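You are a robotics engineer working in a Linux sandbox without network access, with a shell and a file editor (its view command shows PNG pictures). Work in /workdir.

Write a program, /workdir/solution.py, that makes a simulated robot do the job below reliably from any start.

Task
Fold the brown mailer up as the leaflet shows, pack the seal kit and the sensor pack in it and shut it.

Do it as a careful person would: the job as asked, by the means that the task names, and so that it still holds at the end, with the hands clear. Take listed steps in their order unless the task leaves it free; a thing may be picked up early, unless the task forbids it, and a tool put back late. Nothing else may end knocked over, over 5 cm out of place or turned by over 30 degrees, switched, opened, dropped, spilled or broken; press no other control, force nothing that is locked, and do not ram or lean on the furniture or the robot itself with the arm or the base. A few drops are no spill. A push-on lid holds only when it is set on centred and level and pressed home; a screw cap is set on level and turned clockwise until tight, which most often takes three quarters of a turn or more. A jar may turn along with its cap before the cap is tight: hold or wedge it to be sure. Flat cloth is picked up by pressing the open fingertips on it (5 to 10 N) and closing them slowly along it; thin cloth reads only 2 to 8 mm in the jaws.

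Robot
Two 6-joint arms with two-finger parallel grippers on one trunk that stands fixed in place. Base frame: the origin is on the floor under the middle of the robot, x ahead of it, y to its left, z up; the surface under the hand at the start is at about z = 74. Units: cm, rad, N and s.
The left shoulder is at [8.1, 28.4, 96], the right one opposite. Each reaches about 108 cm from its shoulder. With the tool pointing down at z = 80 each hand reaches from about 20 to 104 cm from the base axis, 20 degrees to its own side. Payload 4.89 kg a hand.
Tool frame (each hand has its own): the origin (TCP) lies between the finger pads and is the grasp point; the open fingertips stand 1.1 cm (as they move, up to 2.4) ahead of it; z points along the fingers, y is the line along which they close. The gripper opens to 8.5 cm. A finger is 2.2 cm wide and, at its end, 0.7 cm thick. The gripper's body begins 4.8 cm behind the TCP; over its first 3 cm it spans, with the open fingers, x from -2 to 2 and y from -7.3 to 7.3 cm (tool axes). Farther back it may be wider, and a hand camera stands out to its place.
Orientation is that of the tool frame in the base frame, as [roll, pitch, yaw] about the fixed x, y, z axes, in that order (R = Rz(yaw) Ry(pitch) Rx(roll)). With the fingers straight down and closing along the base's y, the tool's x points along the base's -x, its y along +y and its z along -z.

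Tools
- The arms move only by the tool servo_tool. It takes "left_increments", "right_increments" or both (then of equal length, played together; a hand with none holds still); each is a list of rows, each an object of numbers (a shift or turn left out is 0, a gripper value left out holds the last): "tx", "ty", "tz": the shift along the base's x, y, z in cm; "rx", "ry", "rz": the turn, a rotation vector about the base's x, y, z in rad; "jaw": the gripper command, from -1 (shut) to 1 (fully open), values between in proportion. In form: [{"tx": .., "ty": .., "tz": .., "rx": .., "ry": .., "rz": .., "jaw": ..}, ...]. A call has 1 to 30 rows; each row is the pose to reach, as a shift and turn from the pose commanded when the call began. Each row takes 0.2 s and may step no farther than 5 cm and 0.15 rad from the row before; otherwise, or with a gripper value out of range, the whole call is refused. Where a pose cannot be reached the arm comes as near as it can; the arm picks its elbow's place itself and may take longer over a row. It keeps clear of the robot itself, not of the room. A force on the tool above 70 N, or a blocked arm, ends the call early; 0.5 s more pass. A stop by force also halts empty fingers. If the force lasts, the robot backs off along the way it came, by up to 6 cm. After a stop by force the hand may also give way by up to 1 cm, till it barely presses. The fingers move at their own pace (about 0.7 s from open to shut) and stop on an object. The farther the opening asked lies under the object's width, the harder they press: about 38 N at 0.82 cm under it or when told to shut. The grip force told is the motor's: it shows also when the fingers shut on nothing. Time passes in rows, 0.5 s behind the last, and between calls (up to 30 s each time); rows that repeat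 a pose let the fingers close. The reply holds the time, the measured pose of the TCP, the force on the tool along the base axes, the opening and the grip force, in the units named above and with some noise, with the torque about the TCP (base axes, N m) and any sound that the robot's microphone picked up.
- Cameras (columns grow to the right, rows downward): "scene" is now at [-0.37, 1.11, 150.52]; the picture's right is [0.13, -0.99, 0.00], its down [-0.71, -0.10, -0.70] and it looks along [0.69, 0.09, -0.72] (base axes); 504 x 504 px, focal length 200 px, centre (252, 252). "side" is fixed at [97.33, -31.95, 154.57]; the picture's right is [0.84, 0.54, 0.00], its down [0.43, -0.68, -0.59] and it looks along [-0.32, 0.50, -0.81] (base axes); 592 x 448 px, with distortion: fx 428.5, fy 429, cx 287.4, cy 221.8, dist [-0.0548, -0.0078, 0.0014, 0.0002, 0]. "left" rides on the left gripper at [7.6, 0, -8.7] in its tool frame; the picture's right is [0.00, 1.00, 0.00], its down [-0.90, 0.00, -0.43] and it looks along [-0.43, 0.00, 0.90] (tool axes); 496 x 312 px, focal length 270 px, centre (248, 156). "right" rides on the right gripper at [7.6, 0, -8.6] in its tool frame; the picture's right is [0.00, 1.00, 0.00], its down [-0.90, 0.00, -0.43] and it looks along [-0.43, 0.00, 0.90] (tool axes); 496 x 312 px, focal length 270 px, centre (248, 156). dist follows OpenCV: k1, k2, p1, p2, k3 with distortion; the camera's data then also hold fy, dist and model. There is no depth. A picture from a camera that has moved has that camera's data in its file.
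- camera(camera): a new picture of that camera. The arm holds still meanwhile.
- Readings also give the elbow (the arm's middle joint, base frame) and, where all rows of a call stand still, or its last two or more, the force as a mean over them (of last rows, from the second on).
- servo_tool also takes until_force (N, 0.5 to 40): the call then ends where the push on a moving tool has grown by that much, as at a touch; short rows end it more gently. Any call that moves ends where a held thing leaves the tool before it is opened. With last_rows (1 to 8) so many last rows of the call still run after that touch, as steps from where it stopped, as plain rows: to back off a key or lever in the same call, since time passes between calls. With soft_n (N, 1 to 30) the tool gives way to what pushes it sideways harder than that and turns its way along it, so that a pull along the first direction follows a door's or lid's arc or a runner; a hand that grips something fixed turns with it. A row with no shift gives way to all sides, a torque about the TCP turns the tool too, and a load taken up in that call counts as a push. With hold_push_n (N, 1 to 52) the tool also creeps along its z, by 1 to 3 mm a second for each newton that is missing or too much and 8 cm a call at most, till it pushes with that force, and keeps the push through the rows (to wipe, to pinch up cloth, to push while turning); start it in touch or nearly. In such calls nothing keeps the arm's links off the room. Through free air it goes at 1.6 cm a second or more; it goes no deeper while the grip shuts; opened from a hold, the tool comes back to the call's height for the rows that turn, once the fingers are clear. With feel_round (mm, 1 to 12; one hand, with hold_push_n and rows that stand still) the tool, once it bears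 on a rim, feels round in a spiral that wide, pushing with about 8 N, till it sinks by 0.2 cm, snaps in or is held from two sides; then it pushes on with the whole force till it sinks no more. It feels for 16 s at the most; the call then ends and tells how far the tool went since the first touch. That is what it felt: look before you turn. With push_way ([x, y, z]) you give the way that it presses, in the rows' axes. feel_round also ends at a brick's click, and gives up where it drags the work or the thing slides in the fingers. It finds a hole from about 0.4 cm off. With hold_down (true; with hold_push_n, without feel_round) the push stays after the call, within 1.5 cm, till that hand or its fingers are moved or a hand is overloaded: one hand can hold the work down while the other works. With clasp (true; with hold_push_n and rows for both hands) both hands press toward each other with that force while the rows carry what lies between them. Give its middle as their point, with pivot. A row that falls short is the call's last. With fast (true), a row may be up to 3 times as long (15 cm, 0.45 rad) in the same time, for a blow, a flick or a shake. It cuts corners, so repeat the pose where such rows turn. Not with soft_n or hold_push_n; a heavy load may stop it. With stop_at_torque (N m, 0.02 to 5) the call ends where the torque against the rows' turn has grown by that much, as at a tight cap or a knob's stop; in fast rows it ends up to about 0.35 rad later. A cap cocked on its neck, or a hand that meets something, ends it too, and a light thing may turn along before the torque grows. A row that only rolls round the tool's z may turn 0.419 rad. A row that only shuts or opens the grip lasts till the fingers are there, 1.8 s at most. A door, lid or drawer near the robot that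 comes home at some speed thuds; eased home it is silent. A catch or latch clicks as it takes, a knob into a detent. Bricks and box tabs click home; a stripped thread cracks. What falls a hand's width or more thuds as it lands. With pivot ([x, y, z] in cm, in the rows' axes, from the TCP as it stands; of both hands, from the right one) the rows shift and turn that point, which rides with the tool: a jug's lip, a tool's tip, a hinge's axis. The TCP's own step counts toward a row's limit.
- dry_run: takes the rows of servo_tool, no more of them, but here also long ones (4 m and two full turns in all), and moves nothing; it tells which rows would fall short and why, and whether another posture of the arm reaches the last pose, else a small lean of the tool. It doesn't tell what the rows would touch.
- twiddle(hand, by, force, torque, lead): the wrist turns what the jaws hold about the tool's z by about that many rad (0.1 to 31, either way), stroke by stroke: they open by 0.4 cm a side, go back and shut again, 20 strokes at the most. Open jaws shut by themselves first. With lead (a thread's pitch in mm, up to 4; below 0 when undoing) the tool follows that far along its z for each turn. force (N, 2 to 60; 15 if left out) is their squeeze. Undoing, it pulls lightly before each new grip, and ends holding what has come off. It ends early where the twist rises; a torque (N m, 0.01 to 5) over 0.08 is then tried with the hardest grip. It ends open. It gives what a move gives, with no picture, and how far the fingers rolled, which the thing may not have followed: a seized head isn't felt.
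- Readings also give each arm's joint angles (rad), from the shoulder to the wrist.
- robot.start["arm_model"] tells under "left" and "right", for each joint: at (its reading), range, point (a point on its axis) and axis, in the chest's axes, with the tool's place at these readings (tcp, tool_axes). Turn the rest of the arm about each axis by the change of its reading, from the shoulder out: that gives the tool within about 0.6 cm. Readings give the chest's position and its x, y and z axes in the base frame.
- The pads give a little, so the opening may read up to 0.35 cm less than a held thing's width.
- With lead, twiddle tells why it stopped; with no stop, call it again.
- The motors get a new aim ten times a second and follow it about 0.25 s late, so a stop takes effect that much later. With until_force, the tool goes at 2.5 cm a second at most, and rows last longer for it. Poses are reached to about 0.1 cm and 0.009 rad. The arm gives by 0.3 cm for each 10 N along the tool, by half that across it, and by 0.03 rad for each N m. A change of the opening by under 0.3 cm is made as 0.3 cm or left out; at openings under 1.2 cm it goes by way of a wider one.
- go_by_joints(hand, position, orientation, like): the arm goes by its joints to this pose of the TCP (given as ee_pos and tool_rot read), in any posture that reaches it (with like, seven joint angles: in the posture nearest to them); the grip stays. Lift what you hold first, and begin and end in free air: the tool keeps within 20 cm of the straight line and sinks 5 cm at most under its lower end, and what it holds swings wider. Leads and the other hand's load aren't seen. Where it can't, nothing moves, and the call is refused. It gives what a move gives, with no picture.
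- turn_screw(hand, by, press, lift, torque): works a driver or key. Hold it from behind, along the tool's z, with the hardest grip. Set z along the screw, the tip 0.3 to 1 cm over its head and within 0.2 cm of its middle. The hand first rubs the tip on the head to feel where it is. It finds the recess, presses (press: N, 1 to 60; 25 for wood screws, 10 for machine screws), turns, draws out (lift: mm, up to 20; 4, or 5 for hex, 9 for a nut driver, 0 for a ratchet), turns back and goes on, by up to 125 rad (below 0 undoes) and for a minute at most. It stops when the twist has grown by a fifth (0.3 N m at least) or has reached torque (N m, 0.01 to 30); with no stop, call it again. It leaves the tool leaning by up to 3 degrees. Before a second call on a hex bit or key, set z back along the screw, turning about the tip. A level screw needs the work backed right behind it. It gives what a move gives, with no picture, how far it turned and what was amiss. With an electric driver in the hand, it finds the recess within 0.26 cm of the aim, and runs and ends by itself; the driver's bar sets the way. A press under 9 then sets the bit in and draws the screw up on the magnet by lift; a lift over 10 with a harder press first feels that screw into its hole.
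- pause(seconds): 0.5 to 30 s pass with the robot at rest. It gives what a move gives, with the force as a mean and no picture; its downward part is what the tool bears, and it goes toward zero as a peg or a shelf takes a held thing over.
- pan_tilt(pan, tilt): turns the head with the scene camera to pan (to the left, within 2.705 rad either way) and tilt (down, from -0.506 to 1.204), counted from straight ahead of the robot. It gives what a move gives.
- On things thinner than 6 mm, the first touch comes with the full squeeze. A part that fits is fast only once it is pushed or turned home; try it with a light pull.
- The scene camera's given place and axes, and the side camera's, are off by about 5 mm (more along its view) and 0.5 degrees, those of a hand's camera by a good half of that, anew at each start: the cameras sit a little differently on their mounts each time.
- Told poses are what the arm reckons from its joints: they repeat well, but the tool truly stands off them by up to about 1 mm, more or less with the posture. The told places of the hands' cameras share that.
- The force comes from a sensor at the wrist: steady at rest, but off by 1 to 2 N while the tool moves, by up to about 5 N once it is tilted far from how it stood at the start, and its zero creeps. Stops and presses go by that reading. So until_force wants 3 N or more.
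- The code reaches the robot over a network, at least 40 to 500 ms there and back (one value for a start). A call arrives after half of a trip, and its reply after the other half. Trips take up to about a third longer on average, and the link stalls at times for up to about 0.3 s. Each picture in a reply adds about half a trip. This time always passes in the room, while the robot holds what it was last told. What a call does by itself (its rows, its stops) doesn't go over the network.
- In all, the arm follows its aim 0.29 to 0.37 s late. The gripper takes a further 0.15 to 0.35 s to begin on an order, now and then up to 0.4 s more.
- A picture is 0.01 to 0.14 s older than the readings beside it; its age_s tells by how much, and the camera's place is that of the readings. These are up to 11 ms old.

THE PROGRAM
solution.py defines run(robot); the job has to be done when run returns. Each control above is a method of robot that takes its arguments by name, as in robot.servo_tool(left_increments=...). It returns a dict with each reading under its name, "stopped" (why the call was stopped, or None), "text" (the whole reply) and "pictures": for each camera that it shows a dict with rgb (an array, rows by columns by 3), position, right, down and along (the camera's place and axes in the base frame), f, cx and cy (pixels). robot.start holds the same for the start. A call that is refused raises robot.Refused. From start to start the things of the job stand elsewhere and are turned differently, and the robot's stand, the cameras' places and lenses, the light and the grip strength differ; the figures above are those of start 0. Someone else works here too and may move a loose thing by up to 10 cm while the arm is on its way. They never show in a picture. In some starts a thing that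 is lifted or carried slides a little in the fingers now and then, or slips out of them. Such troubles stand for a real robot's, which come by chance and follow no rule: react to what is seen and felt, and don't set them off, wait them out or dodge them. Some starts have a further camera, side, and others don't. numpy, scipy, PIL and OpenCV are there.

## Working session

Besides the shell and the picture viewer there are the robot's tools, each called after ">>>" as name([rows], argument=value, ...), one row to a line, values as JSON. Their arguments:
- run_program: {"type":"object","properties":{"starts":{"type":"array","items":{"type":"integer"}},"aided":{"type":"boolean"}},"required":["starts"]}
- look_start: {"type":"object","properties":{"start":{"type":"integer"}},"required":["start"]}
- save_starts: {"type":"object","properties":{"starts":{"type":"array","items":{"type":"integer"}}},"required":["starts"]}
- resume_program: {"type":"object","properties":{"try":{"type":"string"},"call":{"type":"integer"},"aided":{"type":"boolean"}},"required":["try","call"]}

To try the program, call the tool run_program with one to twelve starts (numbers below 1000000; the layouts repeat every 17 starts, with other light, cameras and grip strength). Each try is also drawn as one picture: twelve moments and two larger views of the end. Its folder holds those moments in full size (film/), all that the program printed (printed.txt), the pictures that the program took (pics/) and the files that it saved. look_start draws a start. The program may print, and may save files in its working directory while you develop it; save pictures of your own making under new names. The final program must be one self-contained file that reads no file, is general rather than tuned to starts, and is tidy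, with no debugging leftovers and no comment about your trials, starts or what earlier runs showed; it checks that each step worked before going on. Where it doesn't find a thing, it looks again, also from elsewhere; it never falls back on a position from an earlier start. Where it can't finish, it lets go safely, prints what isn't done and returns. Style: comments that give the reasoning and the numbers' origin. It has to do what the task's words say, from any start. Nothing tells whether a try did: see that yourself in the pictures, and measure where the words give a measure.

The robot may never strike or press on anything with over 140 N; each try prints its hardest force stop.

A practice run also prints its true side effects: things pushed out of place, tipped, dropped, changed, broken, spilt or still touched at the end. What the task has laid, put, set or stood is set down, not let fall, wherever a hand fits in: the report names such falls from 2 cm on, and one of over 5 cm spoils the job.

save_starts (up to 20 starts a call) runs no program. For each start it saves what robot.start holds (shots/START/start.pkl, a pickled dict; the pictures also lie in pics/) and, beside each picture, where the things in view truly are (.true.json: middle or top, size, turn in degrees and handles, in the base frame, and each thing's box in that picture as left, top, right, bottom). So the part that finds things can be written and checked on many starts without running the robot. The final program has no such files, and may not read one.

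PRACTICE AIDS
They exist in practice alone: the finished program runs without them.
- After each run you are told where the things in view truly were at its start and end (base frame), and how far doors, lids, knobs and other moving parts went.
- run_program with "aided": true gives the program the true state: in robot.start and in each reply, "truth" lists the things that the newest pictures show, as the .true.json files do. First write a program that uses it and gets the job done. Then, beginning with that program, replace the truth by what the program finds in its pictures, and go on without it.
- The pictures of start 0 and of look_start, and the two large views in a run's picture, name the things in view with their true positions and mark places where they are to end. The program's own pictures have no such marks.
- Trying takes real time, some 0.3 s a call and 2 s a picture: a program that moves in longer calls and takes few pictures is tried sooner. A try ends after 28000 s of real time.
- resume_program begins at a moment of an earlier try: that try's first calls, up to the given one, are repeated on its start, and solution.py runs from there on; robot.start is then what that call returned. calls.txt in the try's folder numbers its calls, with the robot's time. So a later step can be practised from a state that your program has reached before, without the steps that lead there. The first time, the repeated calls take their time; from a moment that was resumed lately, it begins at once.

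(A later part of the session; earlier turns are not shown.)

View /workdir/my/scenes.png

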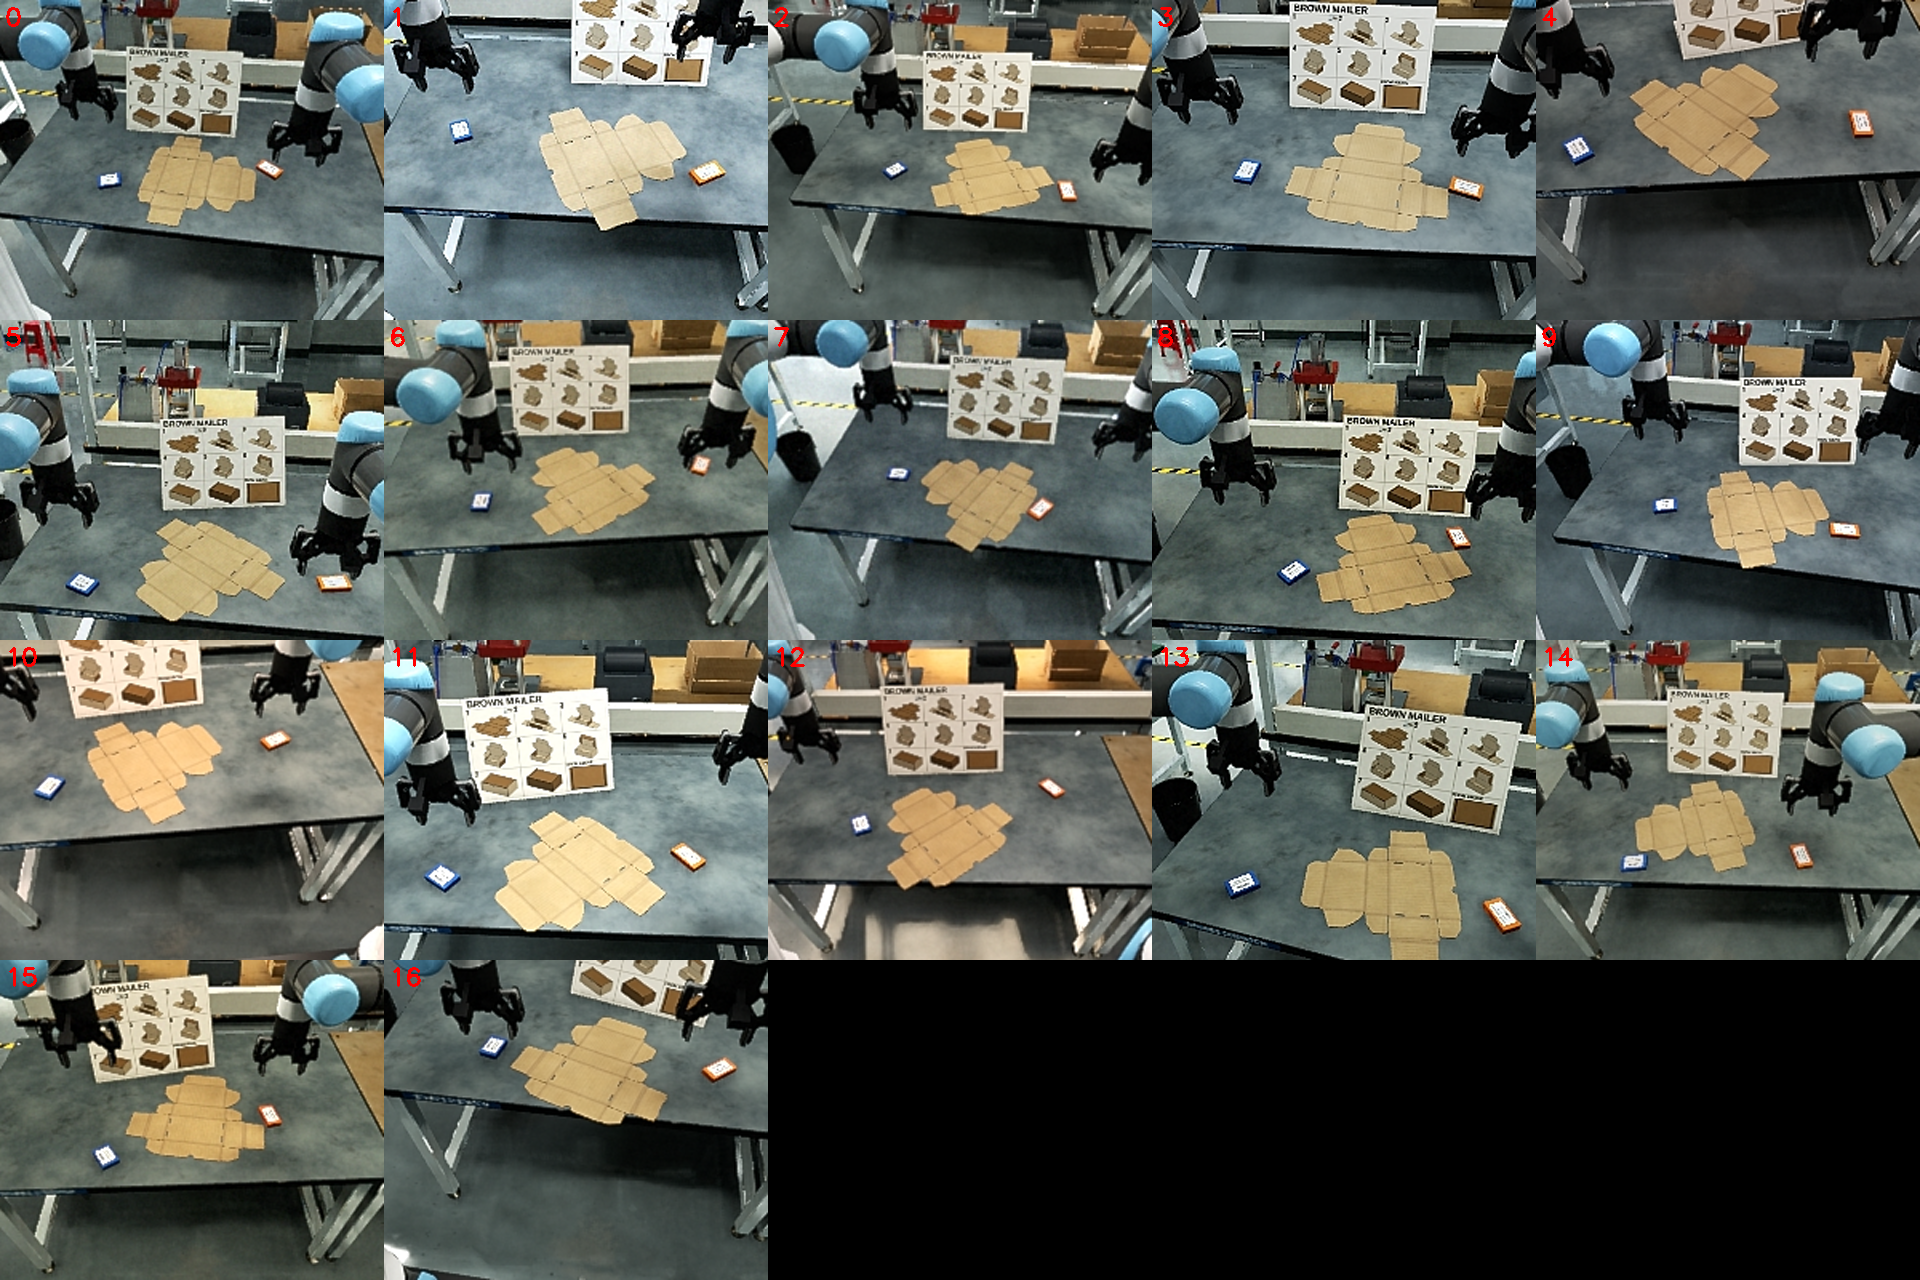

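```bash
cd /workdir; cat > geo.py <<'EOF'
import numpy as np, cv2, pickle, json, glob
def ray(c,u,v):
    fy=c.get('fy',c['f'])
    if 'dist' in c:
        K=np.array([[c['f'],0,c['cx']],[0,fy,c['cy']],[0,0,1.]])
        x,y=cv2.undistortPoints(np.array([[[u,v]]],float),K,np.array(c['dist'],float))[0,0]
    else: x,y=(u-c['cx'])/c['f'],(v-c['cy'])/fy
    d=np.array(c['along'])+x*np.array(c['right'])+y*np.array(c['down'])
    return np.array(c['position'],float),d/np.linalg.norm(d)
def onz(c,u,v,z):
    o,d=ray(c,u,v); return o+d*(z-o[2])/d[2]
def tri(*rays):
    A=np.zeros((3,3));b=np.zeros(3)
    for o,d in rays:
        M=np.eye(3)-np.outer(d,d);A+=M;b+=M@o
    return np.linalg.solve(A,b)
def proj(c,P):
    P=np.asarray(P,float)-np.array(c['position'])
    z=P@np.array(c['along']);x=P@np.array(c['right'])/z;y=P@np.array(c['down'])/z
    if 'dist' in c:
        k1,k2,p1,p2,k3=c['dist'];r2=x*x+y*y;g=1+k1*r2+k2*r2*r2+k3*r2**3
        x,y=x*g+2*p1*x*y+p2*(r2+2*x*x),y*g+p1*(r2+2*y*y)+2*p2*x*y
    return np.stack([c['cx']+c['f']*x,c['cy']+c.get('fy',c['f'])*y],-1)
def start(i): return pickle.load(open(f'/workdir/shots/{i}/start.pkl','rb'))
def truth(i):
    th={}
    for f in glob.glob(f'/workdir/shots/{i}/pics/*.true.json'):
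        for t in json.load(open(f))['things']: th[t['name']]=t
    return th
EOF
python3 -c "
from geo import *
s=start(0);sc=s['pictures']['scene'];sd=s['pictures']['side']
for a,b in [((209,170),(562,157)),((282,173),(507,347)),((277,226),(372,375))]:
    print(tri(ray(sc,*a),ray(sd,*b)))
print(onz(sc,209,221,74))
for i in (0,3,13):
  th=truth(i);m=th['brown mailer'];c=np.array(m['centre']);a=np.radians(m['yaw'])
  R=np.array([[np.cos(a),-np.sin(a),0],[np.sin(a),np.cos(a),0],[0,0,1]])
  print(i)
  for n,t in sorted(th.items()):
    if 'pivot' in t: print('%32s'%n[13:],'c',((np.array(t['centre'])-c)@R).round(2),'piv',((np.array(t['pivot'])-c)@R).round(2),'ax',(np.array(t['axis'])@R).round(1),[((np.array(h)-c)@R).round(2) for h in t.get('handles',[])],t['shut_open'])
"; python3 -c "import mujoco; print(mujoco.__version__)"
```

```text
[110.02297757  41.09510619 100.38125414]
[110.81278813  -0.66595376 101.01737946]
[97.89196359 -1.97771814 72.86830791]
[96.3667643  41.34725397 74.        ]
0
                       back wall c [-0.02  8.01  0.  ] piv [0.03 5.21 0.  ] ax [1. 0. 0.] [] [90.0, 0.0]
                      front wall c [ 0.02 -8.01  0.  ] piv [ 0.08 -5.3   0.  ] ax [-1. -0.  0.] [] [90.0, 0.0]
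                  left front ear c [-10.7   -7.97   0.  ] piv [-8.48 -8.16  0.  ] ax [-0.  1.  0.] [array([-12.52,  -7.57,   0.  ])] [90.0, 0.0]
                 left outer wall c [-11.61  -0.11   0.  ] piv [-8.81 -0.06  0.  ] ax [-0.  1.  0.] [] [90.0, 0.0]
                             lid c [-0.03 15.82  0.  ] piv [-0.06 10.71  0.  ] ax [1. 0. 0.] [] [90.0, 0.0]
                  right back ear c [10.8   7.88  0.  ] piv [8.49 8.06 0.  ] ax [ 0. -1.  0.] [array([12.53,  7.47,  0.  ])] [90.0, 0.0]
                 right front ear c [10.83 -7.84  0.  ] piv [ 8.53 -8.06  0.  ] ax [ 0. -1.  0.] [array([12.61, -7.45,  0.  ])] [90.0, 0.0]
                right inner wall c [17.72  0.03  0.  ] piv [ 1.502e+01 -1.000e-02  0.000e+00] ax [ 0. -1.  0.] [array([19.63,  0.03,  0.  ])] [90.0, 0.0]
                  right lid wing c [ 9.68 15.93  0.  ] piv [ 7.69 15.72  0.  ] ax [ 0. -1.  0.] [array([11.42, 17.02,  0.  ])] [90.0, 0.0]
                right outer wall c [1.162e+01 1.000e-02 0.000e+00] piv [ 8.81 -0.04  0.  ] ax [ 0. -1.  0.] [] [90.0, 0.0]
                  right wall top c [14.72 -0.03  0.  ] piv [14.32  0.05  0.  ] ax [ 0. -1.  0.] [] [90.0, 0.0]
                       tuck flap c [-2.000e-02  2.333e+01  0.000e+00] piv [-0.1  20.92  0.  ] ax [1. 0. 0.] [array([-0.1 , 24.93,  0.  ])] [90.0, 0.0]
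3
                      front wall c [ 0.05 -7.99  0.  ] piv [ 0.02 -5.26  0.  ] ax [-1. -0.  0.] [] [90.0, 0.0]
                   left back ear c [-10.75   7.81   0.  ] piv [-8.57  8.06  0.  ] ax [-0.  1.  0.] [array([-12.52,   7.43,   0.  ])] [90.0, 0.0]
                  left front ear c [-10.7   -7.87   0.  ] piv [-8.43 -8.12  0.  ] ax [-0.  1.  0.] [array([-12.47,  -7.54,   0.  ])] [90.0, 0.0]
                 left inner wall c [-17.71  -0.07   0.  ] piv [-14.98  -0.04   0.  ] ax [-0.  1.  0.] [array([-19.63,  -0.07,   0.  ])] [90.0, 0.0]
                 left outer wall c [-11.62  -0.12   0.  ] piv [-8.8  -0.08  0.  ] ax [-0.  1.  0.] [] [90.0, 0.0]
                   left wall top c [-14.67  -0.1    0.  ] piv [-14.27  -0.03   0.  ] ax [-0.  1.  0.] [] [90.0, 0.0]
                  right back ear c [10.8   7.89  0.  ] piv [8.43 8.12 0.  ] ax [ 0. -1.  0.] [array([12.47,  7.54,  0.  ])] [90.0, 0.0]
                 right front ear c [10.85 -7.8   0.  ] piv [ 8.57 -8.06  0.  ] ax [ 0. -1.  0.] [array([12.62, -7.42,  0.  ])] [90.0, 0.0]
                right inner wall c [17.71  0.07  0.  ] piv [15.08  0.06  0.  ] ax [ 0. -1.  0.] [array([19.63,  0.07,  0.  ])] [90.0, 0.0]
                  right lid wing c [ 9.62 16.    0.  ] piv [ 7.64 15.69  0.  ] ax [ 0. -1.  0.] [array([11.48, 17.01,  0.  ])] [90.0, 0.0]
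                right outer wall c [11.64  0.02  0.  ] piv [8.8  0.08 0.  ] ax [ 0. -1.  0.] [] [90.0, 0.0]
                  right wall top c [14.67  0.1   0.  ] piv [14.37  0.05  0.  ] ax [ 0. -1.  0.] [] [90.0, 0.0]
13
                       back wall c [-0.04  7.98  0.  ] piv [-0.02  5.22  0.  ] ax [1. 0. 0.] [] [90.0, 0.0]
                      front wall c [-0.06 -7.96  0.  ] piv [-0.01 -5.32  0.  ] ax [-1. -0.  0.] [] [90.0, 0.0]
                   left back ear c [-10.79   7.92   0.  ] piv [-8.51  8.05  0.  ] ax [-0.  1.  0.] [array([-12.52,   7.47,   0.  ])] [90.0, 0.0]
                  left front ear c [-10.76  -7.83   0.  ] piv [-8.47 -8.12  0.  ] ax [-0.  1.  0.] [array([-12.52,  -7.46,   0.  ])] [90.0, 0.0]
                   left lid wing c [-9.69 15.96  0.  ] piv [-7.72 15.65  0.  ] ax [-0.  1.  0.] [array([-11.52,  16.97,   0.  ])] [90.0, 0.0]
                 left outer wall c [-11.65   0.02   0.  ] piv [-8.79  0.03  0.  ] ax [-0.  1.  0.] [] [90.0, 0.0]
                   left wall top c [-14.71   0.06   0.  ] piv [-14.32  -0.02   0.  ] ax [-0.  1.  0.] [] [90.0, 0.0]
                             lid c [-1.000e-02  1.585e+01  0.000e+00] piv [ 0.03 10.73  0.  ] ax [1. 0. 0.] [] [90.0, 0.0]
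                  right back ear c [10.76  7.83  0.  ] piv [8.45 8.02 0.  ] ax [ 0. -1.  0.] [array([12.52,  7.46,  0.  ])] [90.0, 0.0]
                 right front ear c [10.79 -7.92  0.  ] piv [ 8.49 -8.14  0.  ] ax [ 0. -1.  0.] [array([12.52, -7.47,  0.  ])] [90.0, 0.0]
                  right lid wing c [ 9.72 15.93  0.  ] piv [ 7.72 15.64  0.  ] ax [ 0. -1.  0.] [array([11.58, 16.96,  0.  ])] [90.0, 0.0]
                       tuck flap c [ 0.05 23.3   0.  ] piv [ 0.04 20.85  0.  ] ax [1. 0. 0.] [array([ 0.08, 24.93,  0.  ])] [90.0, 0.0]
3.10.0
```

```bash
cd /workdir; cat > lib0.py <<'EOF'
import numpy as np, cv2, pickle
from scipy.spatial.transform import Rotation as Rot
def rot(v): return Rot.from_rotvec(v).as_matrix()
def rvec(R): return Rot.from_matrix(R).as_rotvec()
def unit(v):
    v=np.asarray(v,float); return v/np.linalg.norm(v)
def frame(z,y):
    z=unit(z); y=np.asarray(y,float); y=unit(y-z*(y@z)); return np.column_stack([np.cross(y,z),y,z])
DOWN=frame([0,0,-1],[0,1,0])
class Rig:
    def __init__(s,robot):
        s.r=robot; s.last=robot.start; s.p={}; s.R={}; s.jaw={'left':1.,'right':1.}; s.n=0
        for h in ('left','right'): s.sync(h); s.jaw[h]=min(1,s.last[h+'_finger_gap']/4.25-1)
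    def meas(s,h): return np.array(s.last[h+'_ee_pos'],float),Rot.from_euler('xyz',s.last[h+'_tool_rot']).as_matrix()
    def sync(s,h): s.p[h],s.R[h]=s.meas(h)
    def play(s,paths,**kw):
        n=max(len(v) for v in paths.values())
        paths={h:v+[v[-1]]*(n-len(v)) for h,v in paths.items()}
        for i in range(0,n,30):
            a={}
            for h,v in paths.items():
                rows=[]
                for p,R,j in v[i:i+30]:
                    d=p-s.p[h]; w=rvec(R@s.R[h].T)
                    rows.append(dict(tx=d[0],ty=d[1],tz=d[2],rx=w[0],ry=w[1],rz=w[2],jaw=float(np.clip(j,-1,1))))
                a[h+'_increments']=[{k:float(x) for k,x in r.items()} for r in rows]
            s.last=s.r.servo_tool(**a,**kw); s.n+=1
            for h,v in paths.items(): s.p[h],s.R[h],s.jaw[h]=v[i:i+30][-1]
            if s.last['stopped']:
                print('STOP',s.last['stopped'])
                for h in paths: s.sync(h)
                return False
        return True
    def line(s,h,wps,step=4.,turn=0.1):
        p0,R0,j0=s.p[h],s.R[h],s.jaw[h]; out=[]
        for p,R,j in wps:
            p=p0 if p is None else np.asarray(p,float); R=R0 if R is None else R; j=j0 if j is None else j
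            w=rvec(R@R0.T); n=max(1,int(np.ceil(max(np.linalg.norm(p-p0)/step,np.linalg.norm(w)/turn))))
            for k in range(1,n+1): out.append((p0+(p-p0)*k/n,rot(w*k/n)@R0,j))
            p0,R0,j0=p,R,j
        return out
    def go(s,h,p=None,R=None,j=None,step=4.,turn=0.1,**kw):
        return s.play({h:s.line(h,[(p,R,j)],step,turn)},**kw)
    def pic(s,c,name=None):
        r=s.r.camera(camera=c); s.n+=1; p=r['pictures'][c]
        if name: pickle.dump(p,open(name+'.pkl','wb'))
        return p
    def show(s,tag=''):
        l=s.last
        print(s.n,tag,'t',l['clock'],*[f"| {h[0]} {l[h+'_ee_pos']} F{l[h+'_contact_force']} T{l[h+'_wrist_torque']} gap {l[h+'_finger_gap']} gf {l[h+'_gripper_force']}" for h in ('left','right')])
def cam_pose(at,eye,right):
    """tool pose that puts the hand camera at eye looking at at"""
    C=np.column_stack([[0,1,0],unit([-0.902,0,-0.431]),unit([-0.431,0,0.902])])
    al=unit(np.array(at,float)-eye); r=unit(np.array(right,float)-al*(al@right)); d=np.cross(al,r)
    R=np.column_stack([r,d,al])@C.T
    return np.array(eye,float)-R@[7.6,0,-8.7],R
EOF
cat lib0.py > solution.py; cat >> solution.py <<'EOF'
def run(robot):
    g=Rig(robot)
    # leaflet
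    n=unit([-27,0,13.5]); c=np.array([103.7,20,87]); up=unit([13.5,0,27])
    for k,(dy,du,dist) in enumerate([(0,0,34),(10,6,19),(-10,6,19),(10,-4,19),(-10,-4,19)]):
        at=c+[0,dy,0]+du*up
        p,R=cam_pose(at+up*-0,at+n*dist,np.array([0,1.,0]))
        g.go('left',p,R); g.show()
        if k==0: print(g.last['text']); print(list(g.last['pictures']))
        g.pic('left',f'leaf{k}')
    g.go('left',[64,37,102],DOWN)
    k=0
    for at,h in [((72.5,9),40),((72.5,17.4),22),((62,17.4),18),((83,17.4),18),((72,0),22),((64,25),15),((64,8),15)]:
        p,R=cam_pose([*at,74],np.array([*at,74+h])+[0.,0,0],np.array([0,1.,0]))
        g.go('left',p,R); g.show(); g.pic('left',f'top{k}'); k+=1
EOF
```

```text
(no output)
```

>>> run_program(starts=[0], aided=true)

```text
start 0: the program ran to its end; ended at 43 s after 25 calls; force stops 0; side effects: none; picture: runs/002_start0/film.png
truly, at the start (base frame, cm): brown mailer middle [72.9, 17.4, 74.1], turned 177.0 degrees; seal kit middle [66.8, 38.9, 74.8], turned 111.0 degrees; brown mailer inside top [72.9, 17.0, 74.3], turned 177.0 degrees; sensor pack middle [78.9, -12.9, 74.8], turned 53.0 degrees; brown mailer right front ear middle [62.5, 25.8, 74.1], turned to -0.0 degrees (shut 90.0, open 0.0); brown mailer front wall middle [73.3, 25.4, 74.1], turned to 0.0 degrees (shut 90.0, open 0.0); brown mailer right lid wing middle [62.4, 2.0, 74.1], turned to 0.0 degrees (shut 90.0, open 0.0); brown mailer right outer wall middle [61.3, 18.0, 74.1], turned to -0.0 degrees (shut 90.0, open 0.0); brown mailer tuck flap middle [71.7, -5.9, 74.1], turned to -0.0 degrees (shut 90.0, open 0.0); brown mailer right wall top middle [58.2, 18.2, 74.1], turned to 0.0 degrees (shut 90.0, open 0.0); brown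 mailer right inner wall middle [55.2, 18.3, 74.1], turned to 0.0 degrees (shut 90.0, open 0.0); brown mailer left front ear middle [84.0, 24.8, 74.1], turned to -0.0 degrees (shut 90.0, open 0.0); brown mailer lid middle [72.1, 1.6, 74.1], turned to -0.0 degrees (shut 90.0, open 0.0); brown mailer right back ear middle [61.7, 10.1, 74.1], turned to 0.0 degrees (shut 90.0, open 0.0); brown mailer left outer wall middle [84.5, 16.9, 74.1], turned to -0.0 degrees (shut 90.0, open 0.0); brown mailer back wall middle [72.5, 9.4, 74.1], turned to -0.0 degrees (shut 90.0, open 0.0)
truly, at the end (base frame, cm): brown mailer middle [72.9, 17.4, 74.1], turned 177.0 degrees; seal kit middle [66.8, 38.9, 74.8], turned 111.0 degrees; brown mailer inside top [72.9, 17.0, 74.3], turned 177.0 degrees; sensor pack middle [78.9, -12.9, 74.8], turned 53.0 degrees; brown mailer right back ear middle [61.7, 10.1, 74.1], turned to 0.0 degrees (shut 90.0, open 0.0); brown mailer back wall middle [72.5, 9.4, 74.1], turned to -0.0 degrees (shut 90.0, open 0.0); brown mailer right lid wing middle [62.4, 2.0, 74.1], turned to 0.0 degrees (shut 90.0, open 0.0); brown mailer right outer wall middle [61.3, 18.0, 74.1], turned to -0.0 degrees (shut 90.0, open 0.0); brown mailer lid middle [72.1, 1.6, 74.1], turned to -0.0 degrees (shut 90.0, open 0.0); brown mailer right wall top middle [58.2, 18.2, 74.1], turned to 0.0 degrees (shut 90.0, open 0.0); brown mailer right inner wall middle [55.2, 18.3, 74.1], turned to 0.0 degrees (shut 90.0, open 0.0); brown mailer right front ear middle [62.5, 25.8, 74.1], turned to -0.0 degrees (shut 90.0, open 0.0); brown mailer tuck flap middle [71.7, -5.9, 74.1], turned to -0.0 degrees (shut 90.0, open 0.0); brown mailer front wall middle [73.3, 25.4, 74.1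], turned to 0.0 degrees (shut 90.0, open 0.0); brown mailer left back ear middle [83.3, 9.1, 74.1], turned to 0.0 degrees (shut 90.0, open 0.0); brown mailer left lid wing middle [81.8, 1.1, 74.1], turned to 0.0 degrees (shut 90.0, open 0.0)
truly, parts that move: brown mailer right front ear turns from 90 (shut) to 0 (open) degrees: -0 at the start, -0 to -0 on the way, -0 at the end; brown mailer front wall turns from 90 (shut) to 0 (open) degrees: 0 at the start, 0 to 0 on the way, 0 at the end; brown mailer right lid wing turns from 90 (shut) to 0 (open) degrees: 0 at the start, 0 to 0 on the way, 0 at the end; brown mailer right outer wall turns from 90 (shut) to 0 (open) degrees: -0 at the start, -0 to -0 on the way, -0 at the end; brown mailer tuck flap turns from 90 (shut) to 0 (open) degrees: -0 at the start, -0 to -0 on the way, -0 at the end; brown mailer right wall top turns from 90 (shut) to 0 (open) degrees: 0 at the start, 0 to 0 on the way, 0 at the end; brown mailer right inner wall turns from 90 (shut) to 0 (open) degrees: 0 at the start, 0 to 0 on the way, 0 at the end; brown mailer left front ear turns from 90 (shut) to 0 (open) degrees: -0 at the start, -0 to -0 on the way, -0 at the end
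, 2.714, 1.653, 0.099]
left_elbow: [29.2, 38.19, 131.4]
right_ee_pos: [54.21, -14.31, 102.19]
right_tool_rot: [-3.142, 0.0, -3.142]
right_contact_force: [0.0, -0.7, 0.3]
right_wrist_torque: [0.1, -0.01, 0.0]
right_finger_gap: 8.51
right_gripper_force: 0.0
right_joint angles: [0.278, 0.154, 0.0, 1.717, 1.871, 1.571, 0.279]
right_elbow: [12.1, -39.5, 138.01]
left joints allow a turn about the tool's z of: [3.142, -2.967]
chest position: [0.02, -0.02, 96.0]
chest axes: [[1.0, -0.0001, -0.0001], [0.0001, 1.0, 0.0001], [0.0001, -0.0001, 1.0]]
head pan, tilt: [0.134, 0.801]
[]
3  t 5.4 | l [100.7, 30.02, 98.68] F[-0.1, 2.8, 0.0] T[-0.35, -0.01, -0.25] gap 8.51 gf 0.0 | r [54.2, -14.26, 102.21] F[0.3, -0.7, 0.1] T[0.1, 0.05, 0.0] gap 8.51 gf 0.0
5  t 9.4 | l [100.73, 10.1, 98.62] F[-0.9, 2.2, -0.9] T[-0.28, -0.19, -0.19] gap 8.51 gf 0.1 | r [54.19, -14.27, 102.2] F[0.3, -0.1, 0.2] T[0.01, 0.04, 0.01] gap 8.51 gf 0.0
7  t 13.5 | l [96.28, 30.04, 89.74] F[0.3, 1.6, -0.1] T[-0.21, 0.02, -0.14] gap 8.51 gf 0.0 | r [54.19, -14.28, 102.2] F[0.1, -0.4, 0.0] T[0.05, 0.02, 0.0] gap 8.51 gf 0.1
9  t 16.4 | l [96.24, 10.01, 89.72] F[0.0, 2.4, 0.2] T[-0.31, 0.01, -0.24] gap 8.51 gf 0.1 | r [54.19, -14.31, 102.2] F[0.4, -0.6, -0.2] T[0.07, 0.07, 0.0] gap 8.51 gf 0.0
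12  t 23.4 | l [75.01, 10.32, 102.73] F[0.1, -1.9, -0.8] T[0.26, 0.05, -0.11] gap 8.51 gf 0.1 | r [54.19, -14.28, 102.21] F[0.1, -0.5, -0.3] T[0.07, 0.03, 0.01] gap 8.51 gf 0.0
14  t 26.4 | l [75.01, 18.76, 84.78] F[-0.5, -2.6, -0.8] T[0.36, -0.04, -0.13] gap 8.51 gf 0.2 | r [54.2, -14.27, 102.21] F[0.3, -0.5, -0.2] T[0.06, 0.04, 0.01] gap 8.51 gf 0.1
16  t 29.0 | l [64.49, 18.77, 80.77] F[-0.9, -2.0, -1.4] T[0.31, -0.06, -0.1] gap 8.51 gf 0.1 | r [54.18, -14.26, 102.21] F[0.3, -0.6, 0.0] T[0.08, 0.05, 0.01] gap 8.51 gf 0.1
18  t 32.4 | l [84.27, 18.81, 80.73] F[-1.4, -0.6, -1.1] T[0.08, -0.13, -0.02] gap 8.51 gf 0.0 | r [54.19, -14.26, 102.21] F[0.1, -0.3, 0.1] T[0.04, 0.01, 0.0] gap 8.51 gf 0.0
20  t 35.5 | l [73.18, 1.41, 84.74] F[-0.2, -1.4, -0.5] T[0.19, 0.0, -0.06] gap 8.51 gf 0.1 | r [54.18, -14.28, 102.21] F[-0.2, -1.0, -0.3] T[0.12, -0.04, -0.01] gap 8.51 gf 0.0
22  t 38.8 | l [65.29, 26.47, 77.8] F[-0.2, -1.6, -1.2] T[0.24, 0.01, -0.1] gap 8.51 gf 0.1 | r [54.19, -14.24, 102.22] F[0.2, -0.3, -0.1] T[0.04, 0.03, 0.0] gap 8.51 gf 0.1
24  t 41.8 | l [65.23, 9.4, 77.76] F[-0.2, -0.9, -0.7] T[0.11, -0.02, -0.03] gap 8.51 gf 0.0 | r [54.19, -14.32, 102.2] F[0.1, -0.6, 0.1] T[0.06, 0.01, -0.01] gap 8.51 gf 0.1
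```

```bash
cd /workdir; ls runs/002_start0 runs/002_start0/*/; cat runs/002_start0/calls.txt | head -5; head -40 runs/002_start0/printed.txt; python3 -c "
import pickle,cv2,numpy as np
L=lambda n:pickle.load(open('runs/002_start0/'+n+'.pkl','rb'))['rgb']
up=lambda im,f:cv2.resize(im,None,fx=f,fy=f,interpolation=cv2.INTER_CUBIC)
cv2.imwrite('my/leaf0.png',up(L('leaf0'),3)[:,:,::-1])
cv2.imwrite('my/leaf1.png',up(np.vstack([np.hstack([L('leaf2'),L('leaf1')]),np.hstack([L('leaf4'),L('leaf3')])]),2)[::-1,::-1,::-1])
"
```

```text
runs/002_start0:
calls.txt
film
film.png
leaf0.pkl
leaf1.pkl
leaf2.pkl
leaf3.pkl
leaf4.pkl
pics
printed.txt
solution.py
top0.pkl
top1.pkl
top2.pkl
top3.pkl
top4.pkl
top5.pkl
top6.pkl

runs/002_start0/film/:
00_0s.png
01_5s.png
02_5s.png
03_13s.png
04_20s.png
05_20s.png
06_26s.png
07_26s.png
08_32s.png
09_39s.png
10_39s.png
11_43s.png

runs/002_start0/pics/:
000_left.json
000_left.png
000_right.json
000_right.png
000_scene.json
000_scene.png
000_side.json
000_side.png
002_left.json
002_left.png
005_left.json
005_left.png
007_left.json
007_left.png
010_left.json
010_left.png
012_left.json
012_left.png
016_left.json
016_left.png
019_left.json
019_left.png
021_left.json
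021_left.png
024_left.json
024_left.png
026_left.json
026_left.png
029_left.json
029_left.png
031_left.json
031_left.png
1 2.5 s servo_tool
2 3.0 s camera
3 5.4 s servo_tool
4 5.9 s camera
5 9.4 s servo_tool
1  t 2.5 | l [84.57, 20.04, 99.97] F[0.2, 0.7, 0.3] T[-0.11, 0.03, -0.09] gap 8.51 gf 0.1 | r [54.21, -14.31, 102.19] F[0.0, -0.7, 0.3] T[0.1, -0.01, 0.0] gap 8.51 gf 0.0
clock: 2.5
left_ee_pos: [84.57, 20.04, 99.97]
left_tool_rot: [3.138, 0.66, 3.136]
left_contact_force: [0.2, 0.7, 0.3]
left_wrist_torque: [-0.11, 0.03, -0.09]
left_finger_gap: 8.51
left_gripper_force: 0.1
left_joint angles: [0.133, 0.586, 0.0, 1.471, 2.714, 1.653, 0.099]
left_elbow: [29.2, 38.19, 131.4]
right_ee_pos: [54.21, -14.31, 102.19]
right_tool_rot: [-3.142, 0.0, -3.142]
right_contact_force: [0.0, -0.7, 0.3]
right_wrist_torque: [0.1, -0.01, 0.0]
right_finger_gap: 8.51
right_gripper_force: 0.0
right_joint angles: [0.278, 0.154, 0.0, 1.717, 1.871, 1.571, 0.279]
right_elbow: [12.1, -39.5, 138.01]
left joints allow a turn about the tool's z of: [3.142, -2.967]
chest position: [0.02, -0.02, 96.0]
chest axes: [[1.0, -0.0001, -0.0001], [0.0001, 1.0, 0.0001], [0.0001, -0.0001, 1.0]]
head pan, tilt: [0.134, 0.801]
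[]
3  t 5.4 | l [100.7, 30.02, 98.68] F[-0.1, 2.8, 0.0] T[-0.35, -0.01, -0.25] gap 8.51 gf 0.0 | r [54.2, -14.26, 102.21] F[0.3, -0.7, 0.1] T[0.1, 0.05, 0.0] gap 8.51 gf 0.0
5  t 9.4 | l [100.73, 10.1, 98.62] F[-0.9, 2.2, -0.9] T[-0.28, -0.19, -0.19] gap 8.51 gf 0.1 | r [54.19, -14.27, 102.2] F[0.3, -0.1, 0.2] T[0.01, 0.04, 0.01] gap 8.51 gf 0.0
7  t 13.5 | l [96.28, 30.04, 89.74] F[0.3, 1.6, -0.1] T[-0.21, 0.02, -0.14] gap 8.51 gf 0.0 | r [54.19, -14.28, 102.2] F[0.1, -0.4, 0.0] T[0.05, 0.02, 0.0] gap 8.51 gf 0.1
9  t 16.4 | l [96.24, 10.01, 89.72] F[0.0, 2.4, 0.2] T[-0.31, 0.01, -0.24] gap 8.51 gf 0.1 | r [54.19, -14.31, 102.2] F[0.4, -0.6, -0.2] T[0.07, 0.07, 0.0] gap 8.51 gf 0.0
12  t 23.4 | l [75.01, 10.32, 102.73] F[0.1, -1.9, -0.8] T[0.26, 0.05, -0.11] gap 8.51 gf 0.1 | r [54.19, -14.28, 102.21] F[0.1, -0.5, -0.3] T[0.07, 0.03, 0.01] gap 8.51 gf 0.0
14  t 26.4 | l [75.01, 18.76, 84.78] F[-0.5, -2.6, -0.8] T[0.36, -0.04, -0.13] gap 8.51 gf 0.2 | r [54.2, -14.27, 102.21] F[0.3, -0.5, -0.2] T[0.06, 0.04, 0.01] gap 8.51 gf 0.1
16  t 29.0 | l [64.49, 18.77, 80.77] F[-0.9, -2.0, -1.4] T[0.31, -0.06, -0.1] gap 8.51 gf 0.1 | r [54.18, -14.26, 102.21] F[0.3, -0.6, 0.0] T[0.08, 0.05, 0.01] gap 8.51 gf 0.1
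18  t 32.4 | l [84.27, 18.81, 80.73] F[-1.4, -0.6, -1.1] T[0.08, -0.13, -0.02] gap 8.51 gf 0.0 | r [54.19, -14.26, 102.21] F[0.1, -0.3, 0.1] T[0.04, 0.01, 0.0] gap 8.51 gf 0.0
20  t 35.5 | l [73.18, 1.41, 84.74] F[-0.2, -1.4, -0.5] T[0.19, 0.0, -0.06] gap 8.51 gf 0.1 | r [54.18, -14.28, 102.21] F[-0.2, -1.0, -0.3] T[0.12, -0.04, -0.01] gap 8.51 gf 0.0
22  t 38.8 | l [65.29, 26.47, 77.8] F[-0.2, -1.6, -1.2] T[0.24, 0.01, -0.1] gap 8.51 gf 0.1 | r [54.19, -14.24, 102.22] F[0.2, -0.3, -0.1] T[0.04, 0.03, 0.0] gap 8.51 gf 0.1
24  t 41.8 | l [65.23, 9.4, 77.76] F[-0.2, -0.9, -0.7] T[0.11, -0.02, -0.03] gap 8.51 gf 0.0 | r [54.19, -14.32, 102.2] F[0.1, -0.6, 0.1] T[0.06, 0.01, -0.01] gap 8.51 gf 0.1
```

View /workdir/my/leaf1.png

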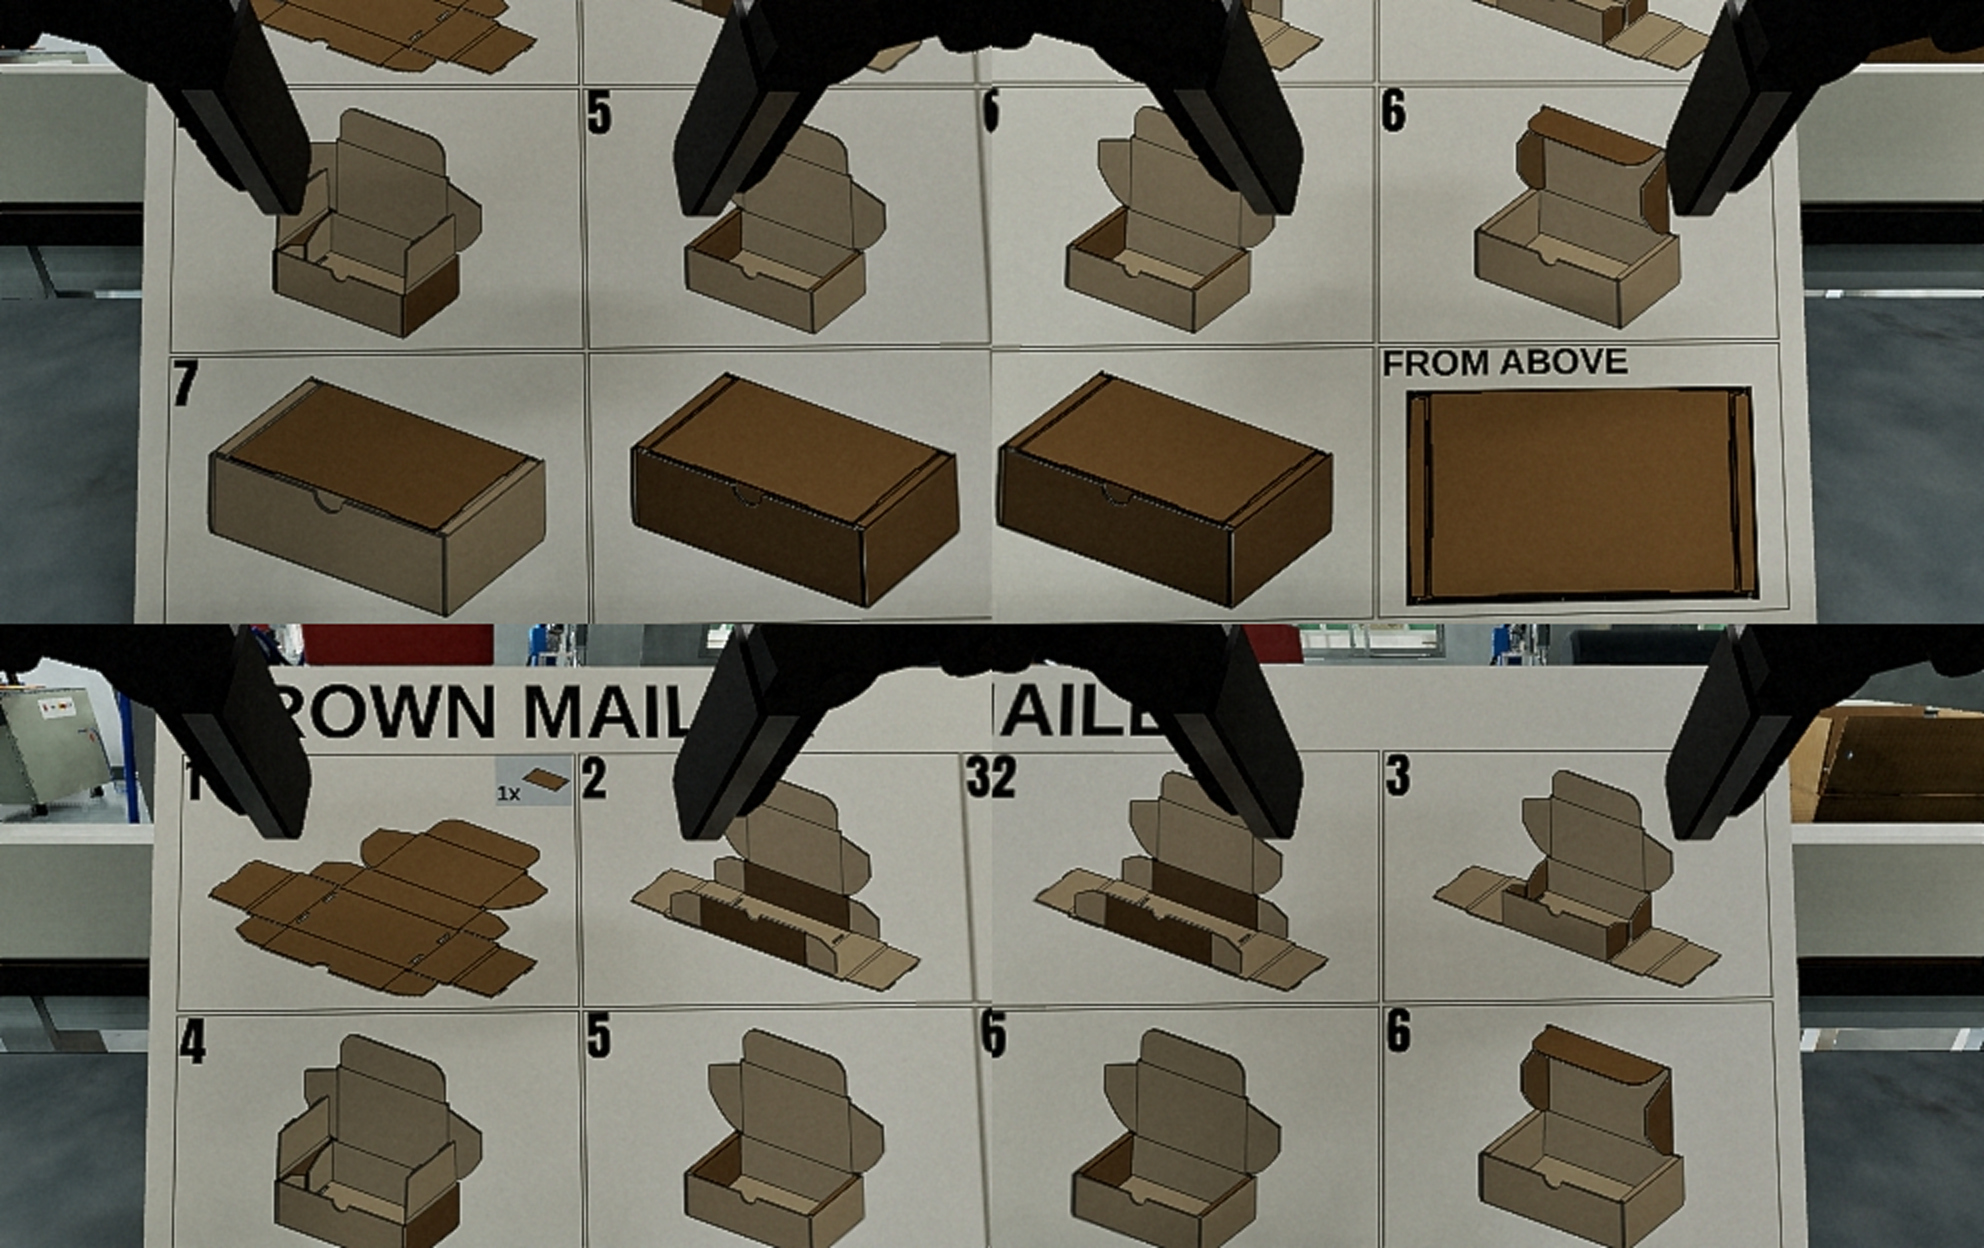

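```bash
cd /workdir; cat > rect.py <<'EOF'
from geo import *
def rect(c,cx,cy,yaw,x0,x1,y0,y1,s,z=74.3):
    X,Y=np.meshgrid(np.arange(x0,x1,1/s),np.arange(y1,y0,-1/s))
    a=np.radians(yaw)
    P=np.stack([cx+np.cos(a)*X-np.sin(a)*Y,cy+np.sin(a)*X+np.cos(a)*Y,0*X+z],-1)
    uv=proj(c,P).astype(np.float32)-0.5
    return cv2.remap(c['rgb'],uv[...,0],uv[...,1],cv2.INTER_CUBIC)
def grid(im,x0,x1,y0,y1,s,step=2):
    im=im.copy()
    for x in range(int(np.ceil(x0)),int(x1)+1):
        for y in range(int(np.ceil(y0)),int(y1)+1):
            cv2.circle(im,(int((x-x0)*s),int((y1-y)*s)),2 if x%5==0 and y%5==0 else 1,(255,0,0) if x%5==0 or y%5==0 else (0,0,255),-1)
        if x%step==0: cv2.putText(im,str(x),(int((x-x0)*s)-8,12),0,0.45,(255,255,0),1)
    for y in range(int(np.ceil(y0)),int(y1)+1):
        if y%step==0: cv2.putText(im,str(y),(0,int((y1-y)*s)+4),0,0.45,(255,255,0),1)
    return im
EOF
python3 -c "
from rect import *
L=lambda n:pickle.load(open('runs/002_start0/'+n+'.pkl','rb'))
b=(-23,23,-13,28,30)
cv2.imwrite('my/top.png',grid(rect(L('top0'),72.9,17.4,177,*b),*b)[:,:,::-1])
b=(3,23,-12,13,40)
ims=[grid(rect(L(n),72.9,17.4,177,*b),*b) for n in ('top2','top6')]
cv2.imwrite('my/top2.png',np.hstack(ims)[:,:,::-1])
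"
```

```text
(no output)
```

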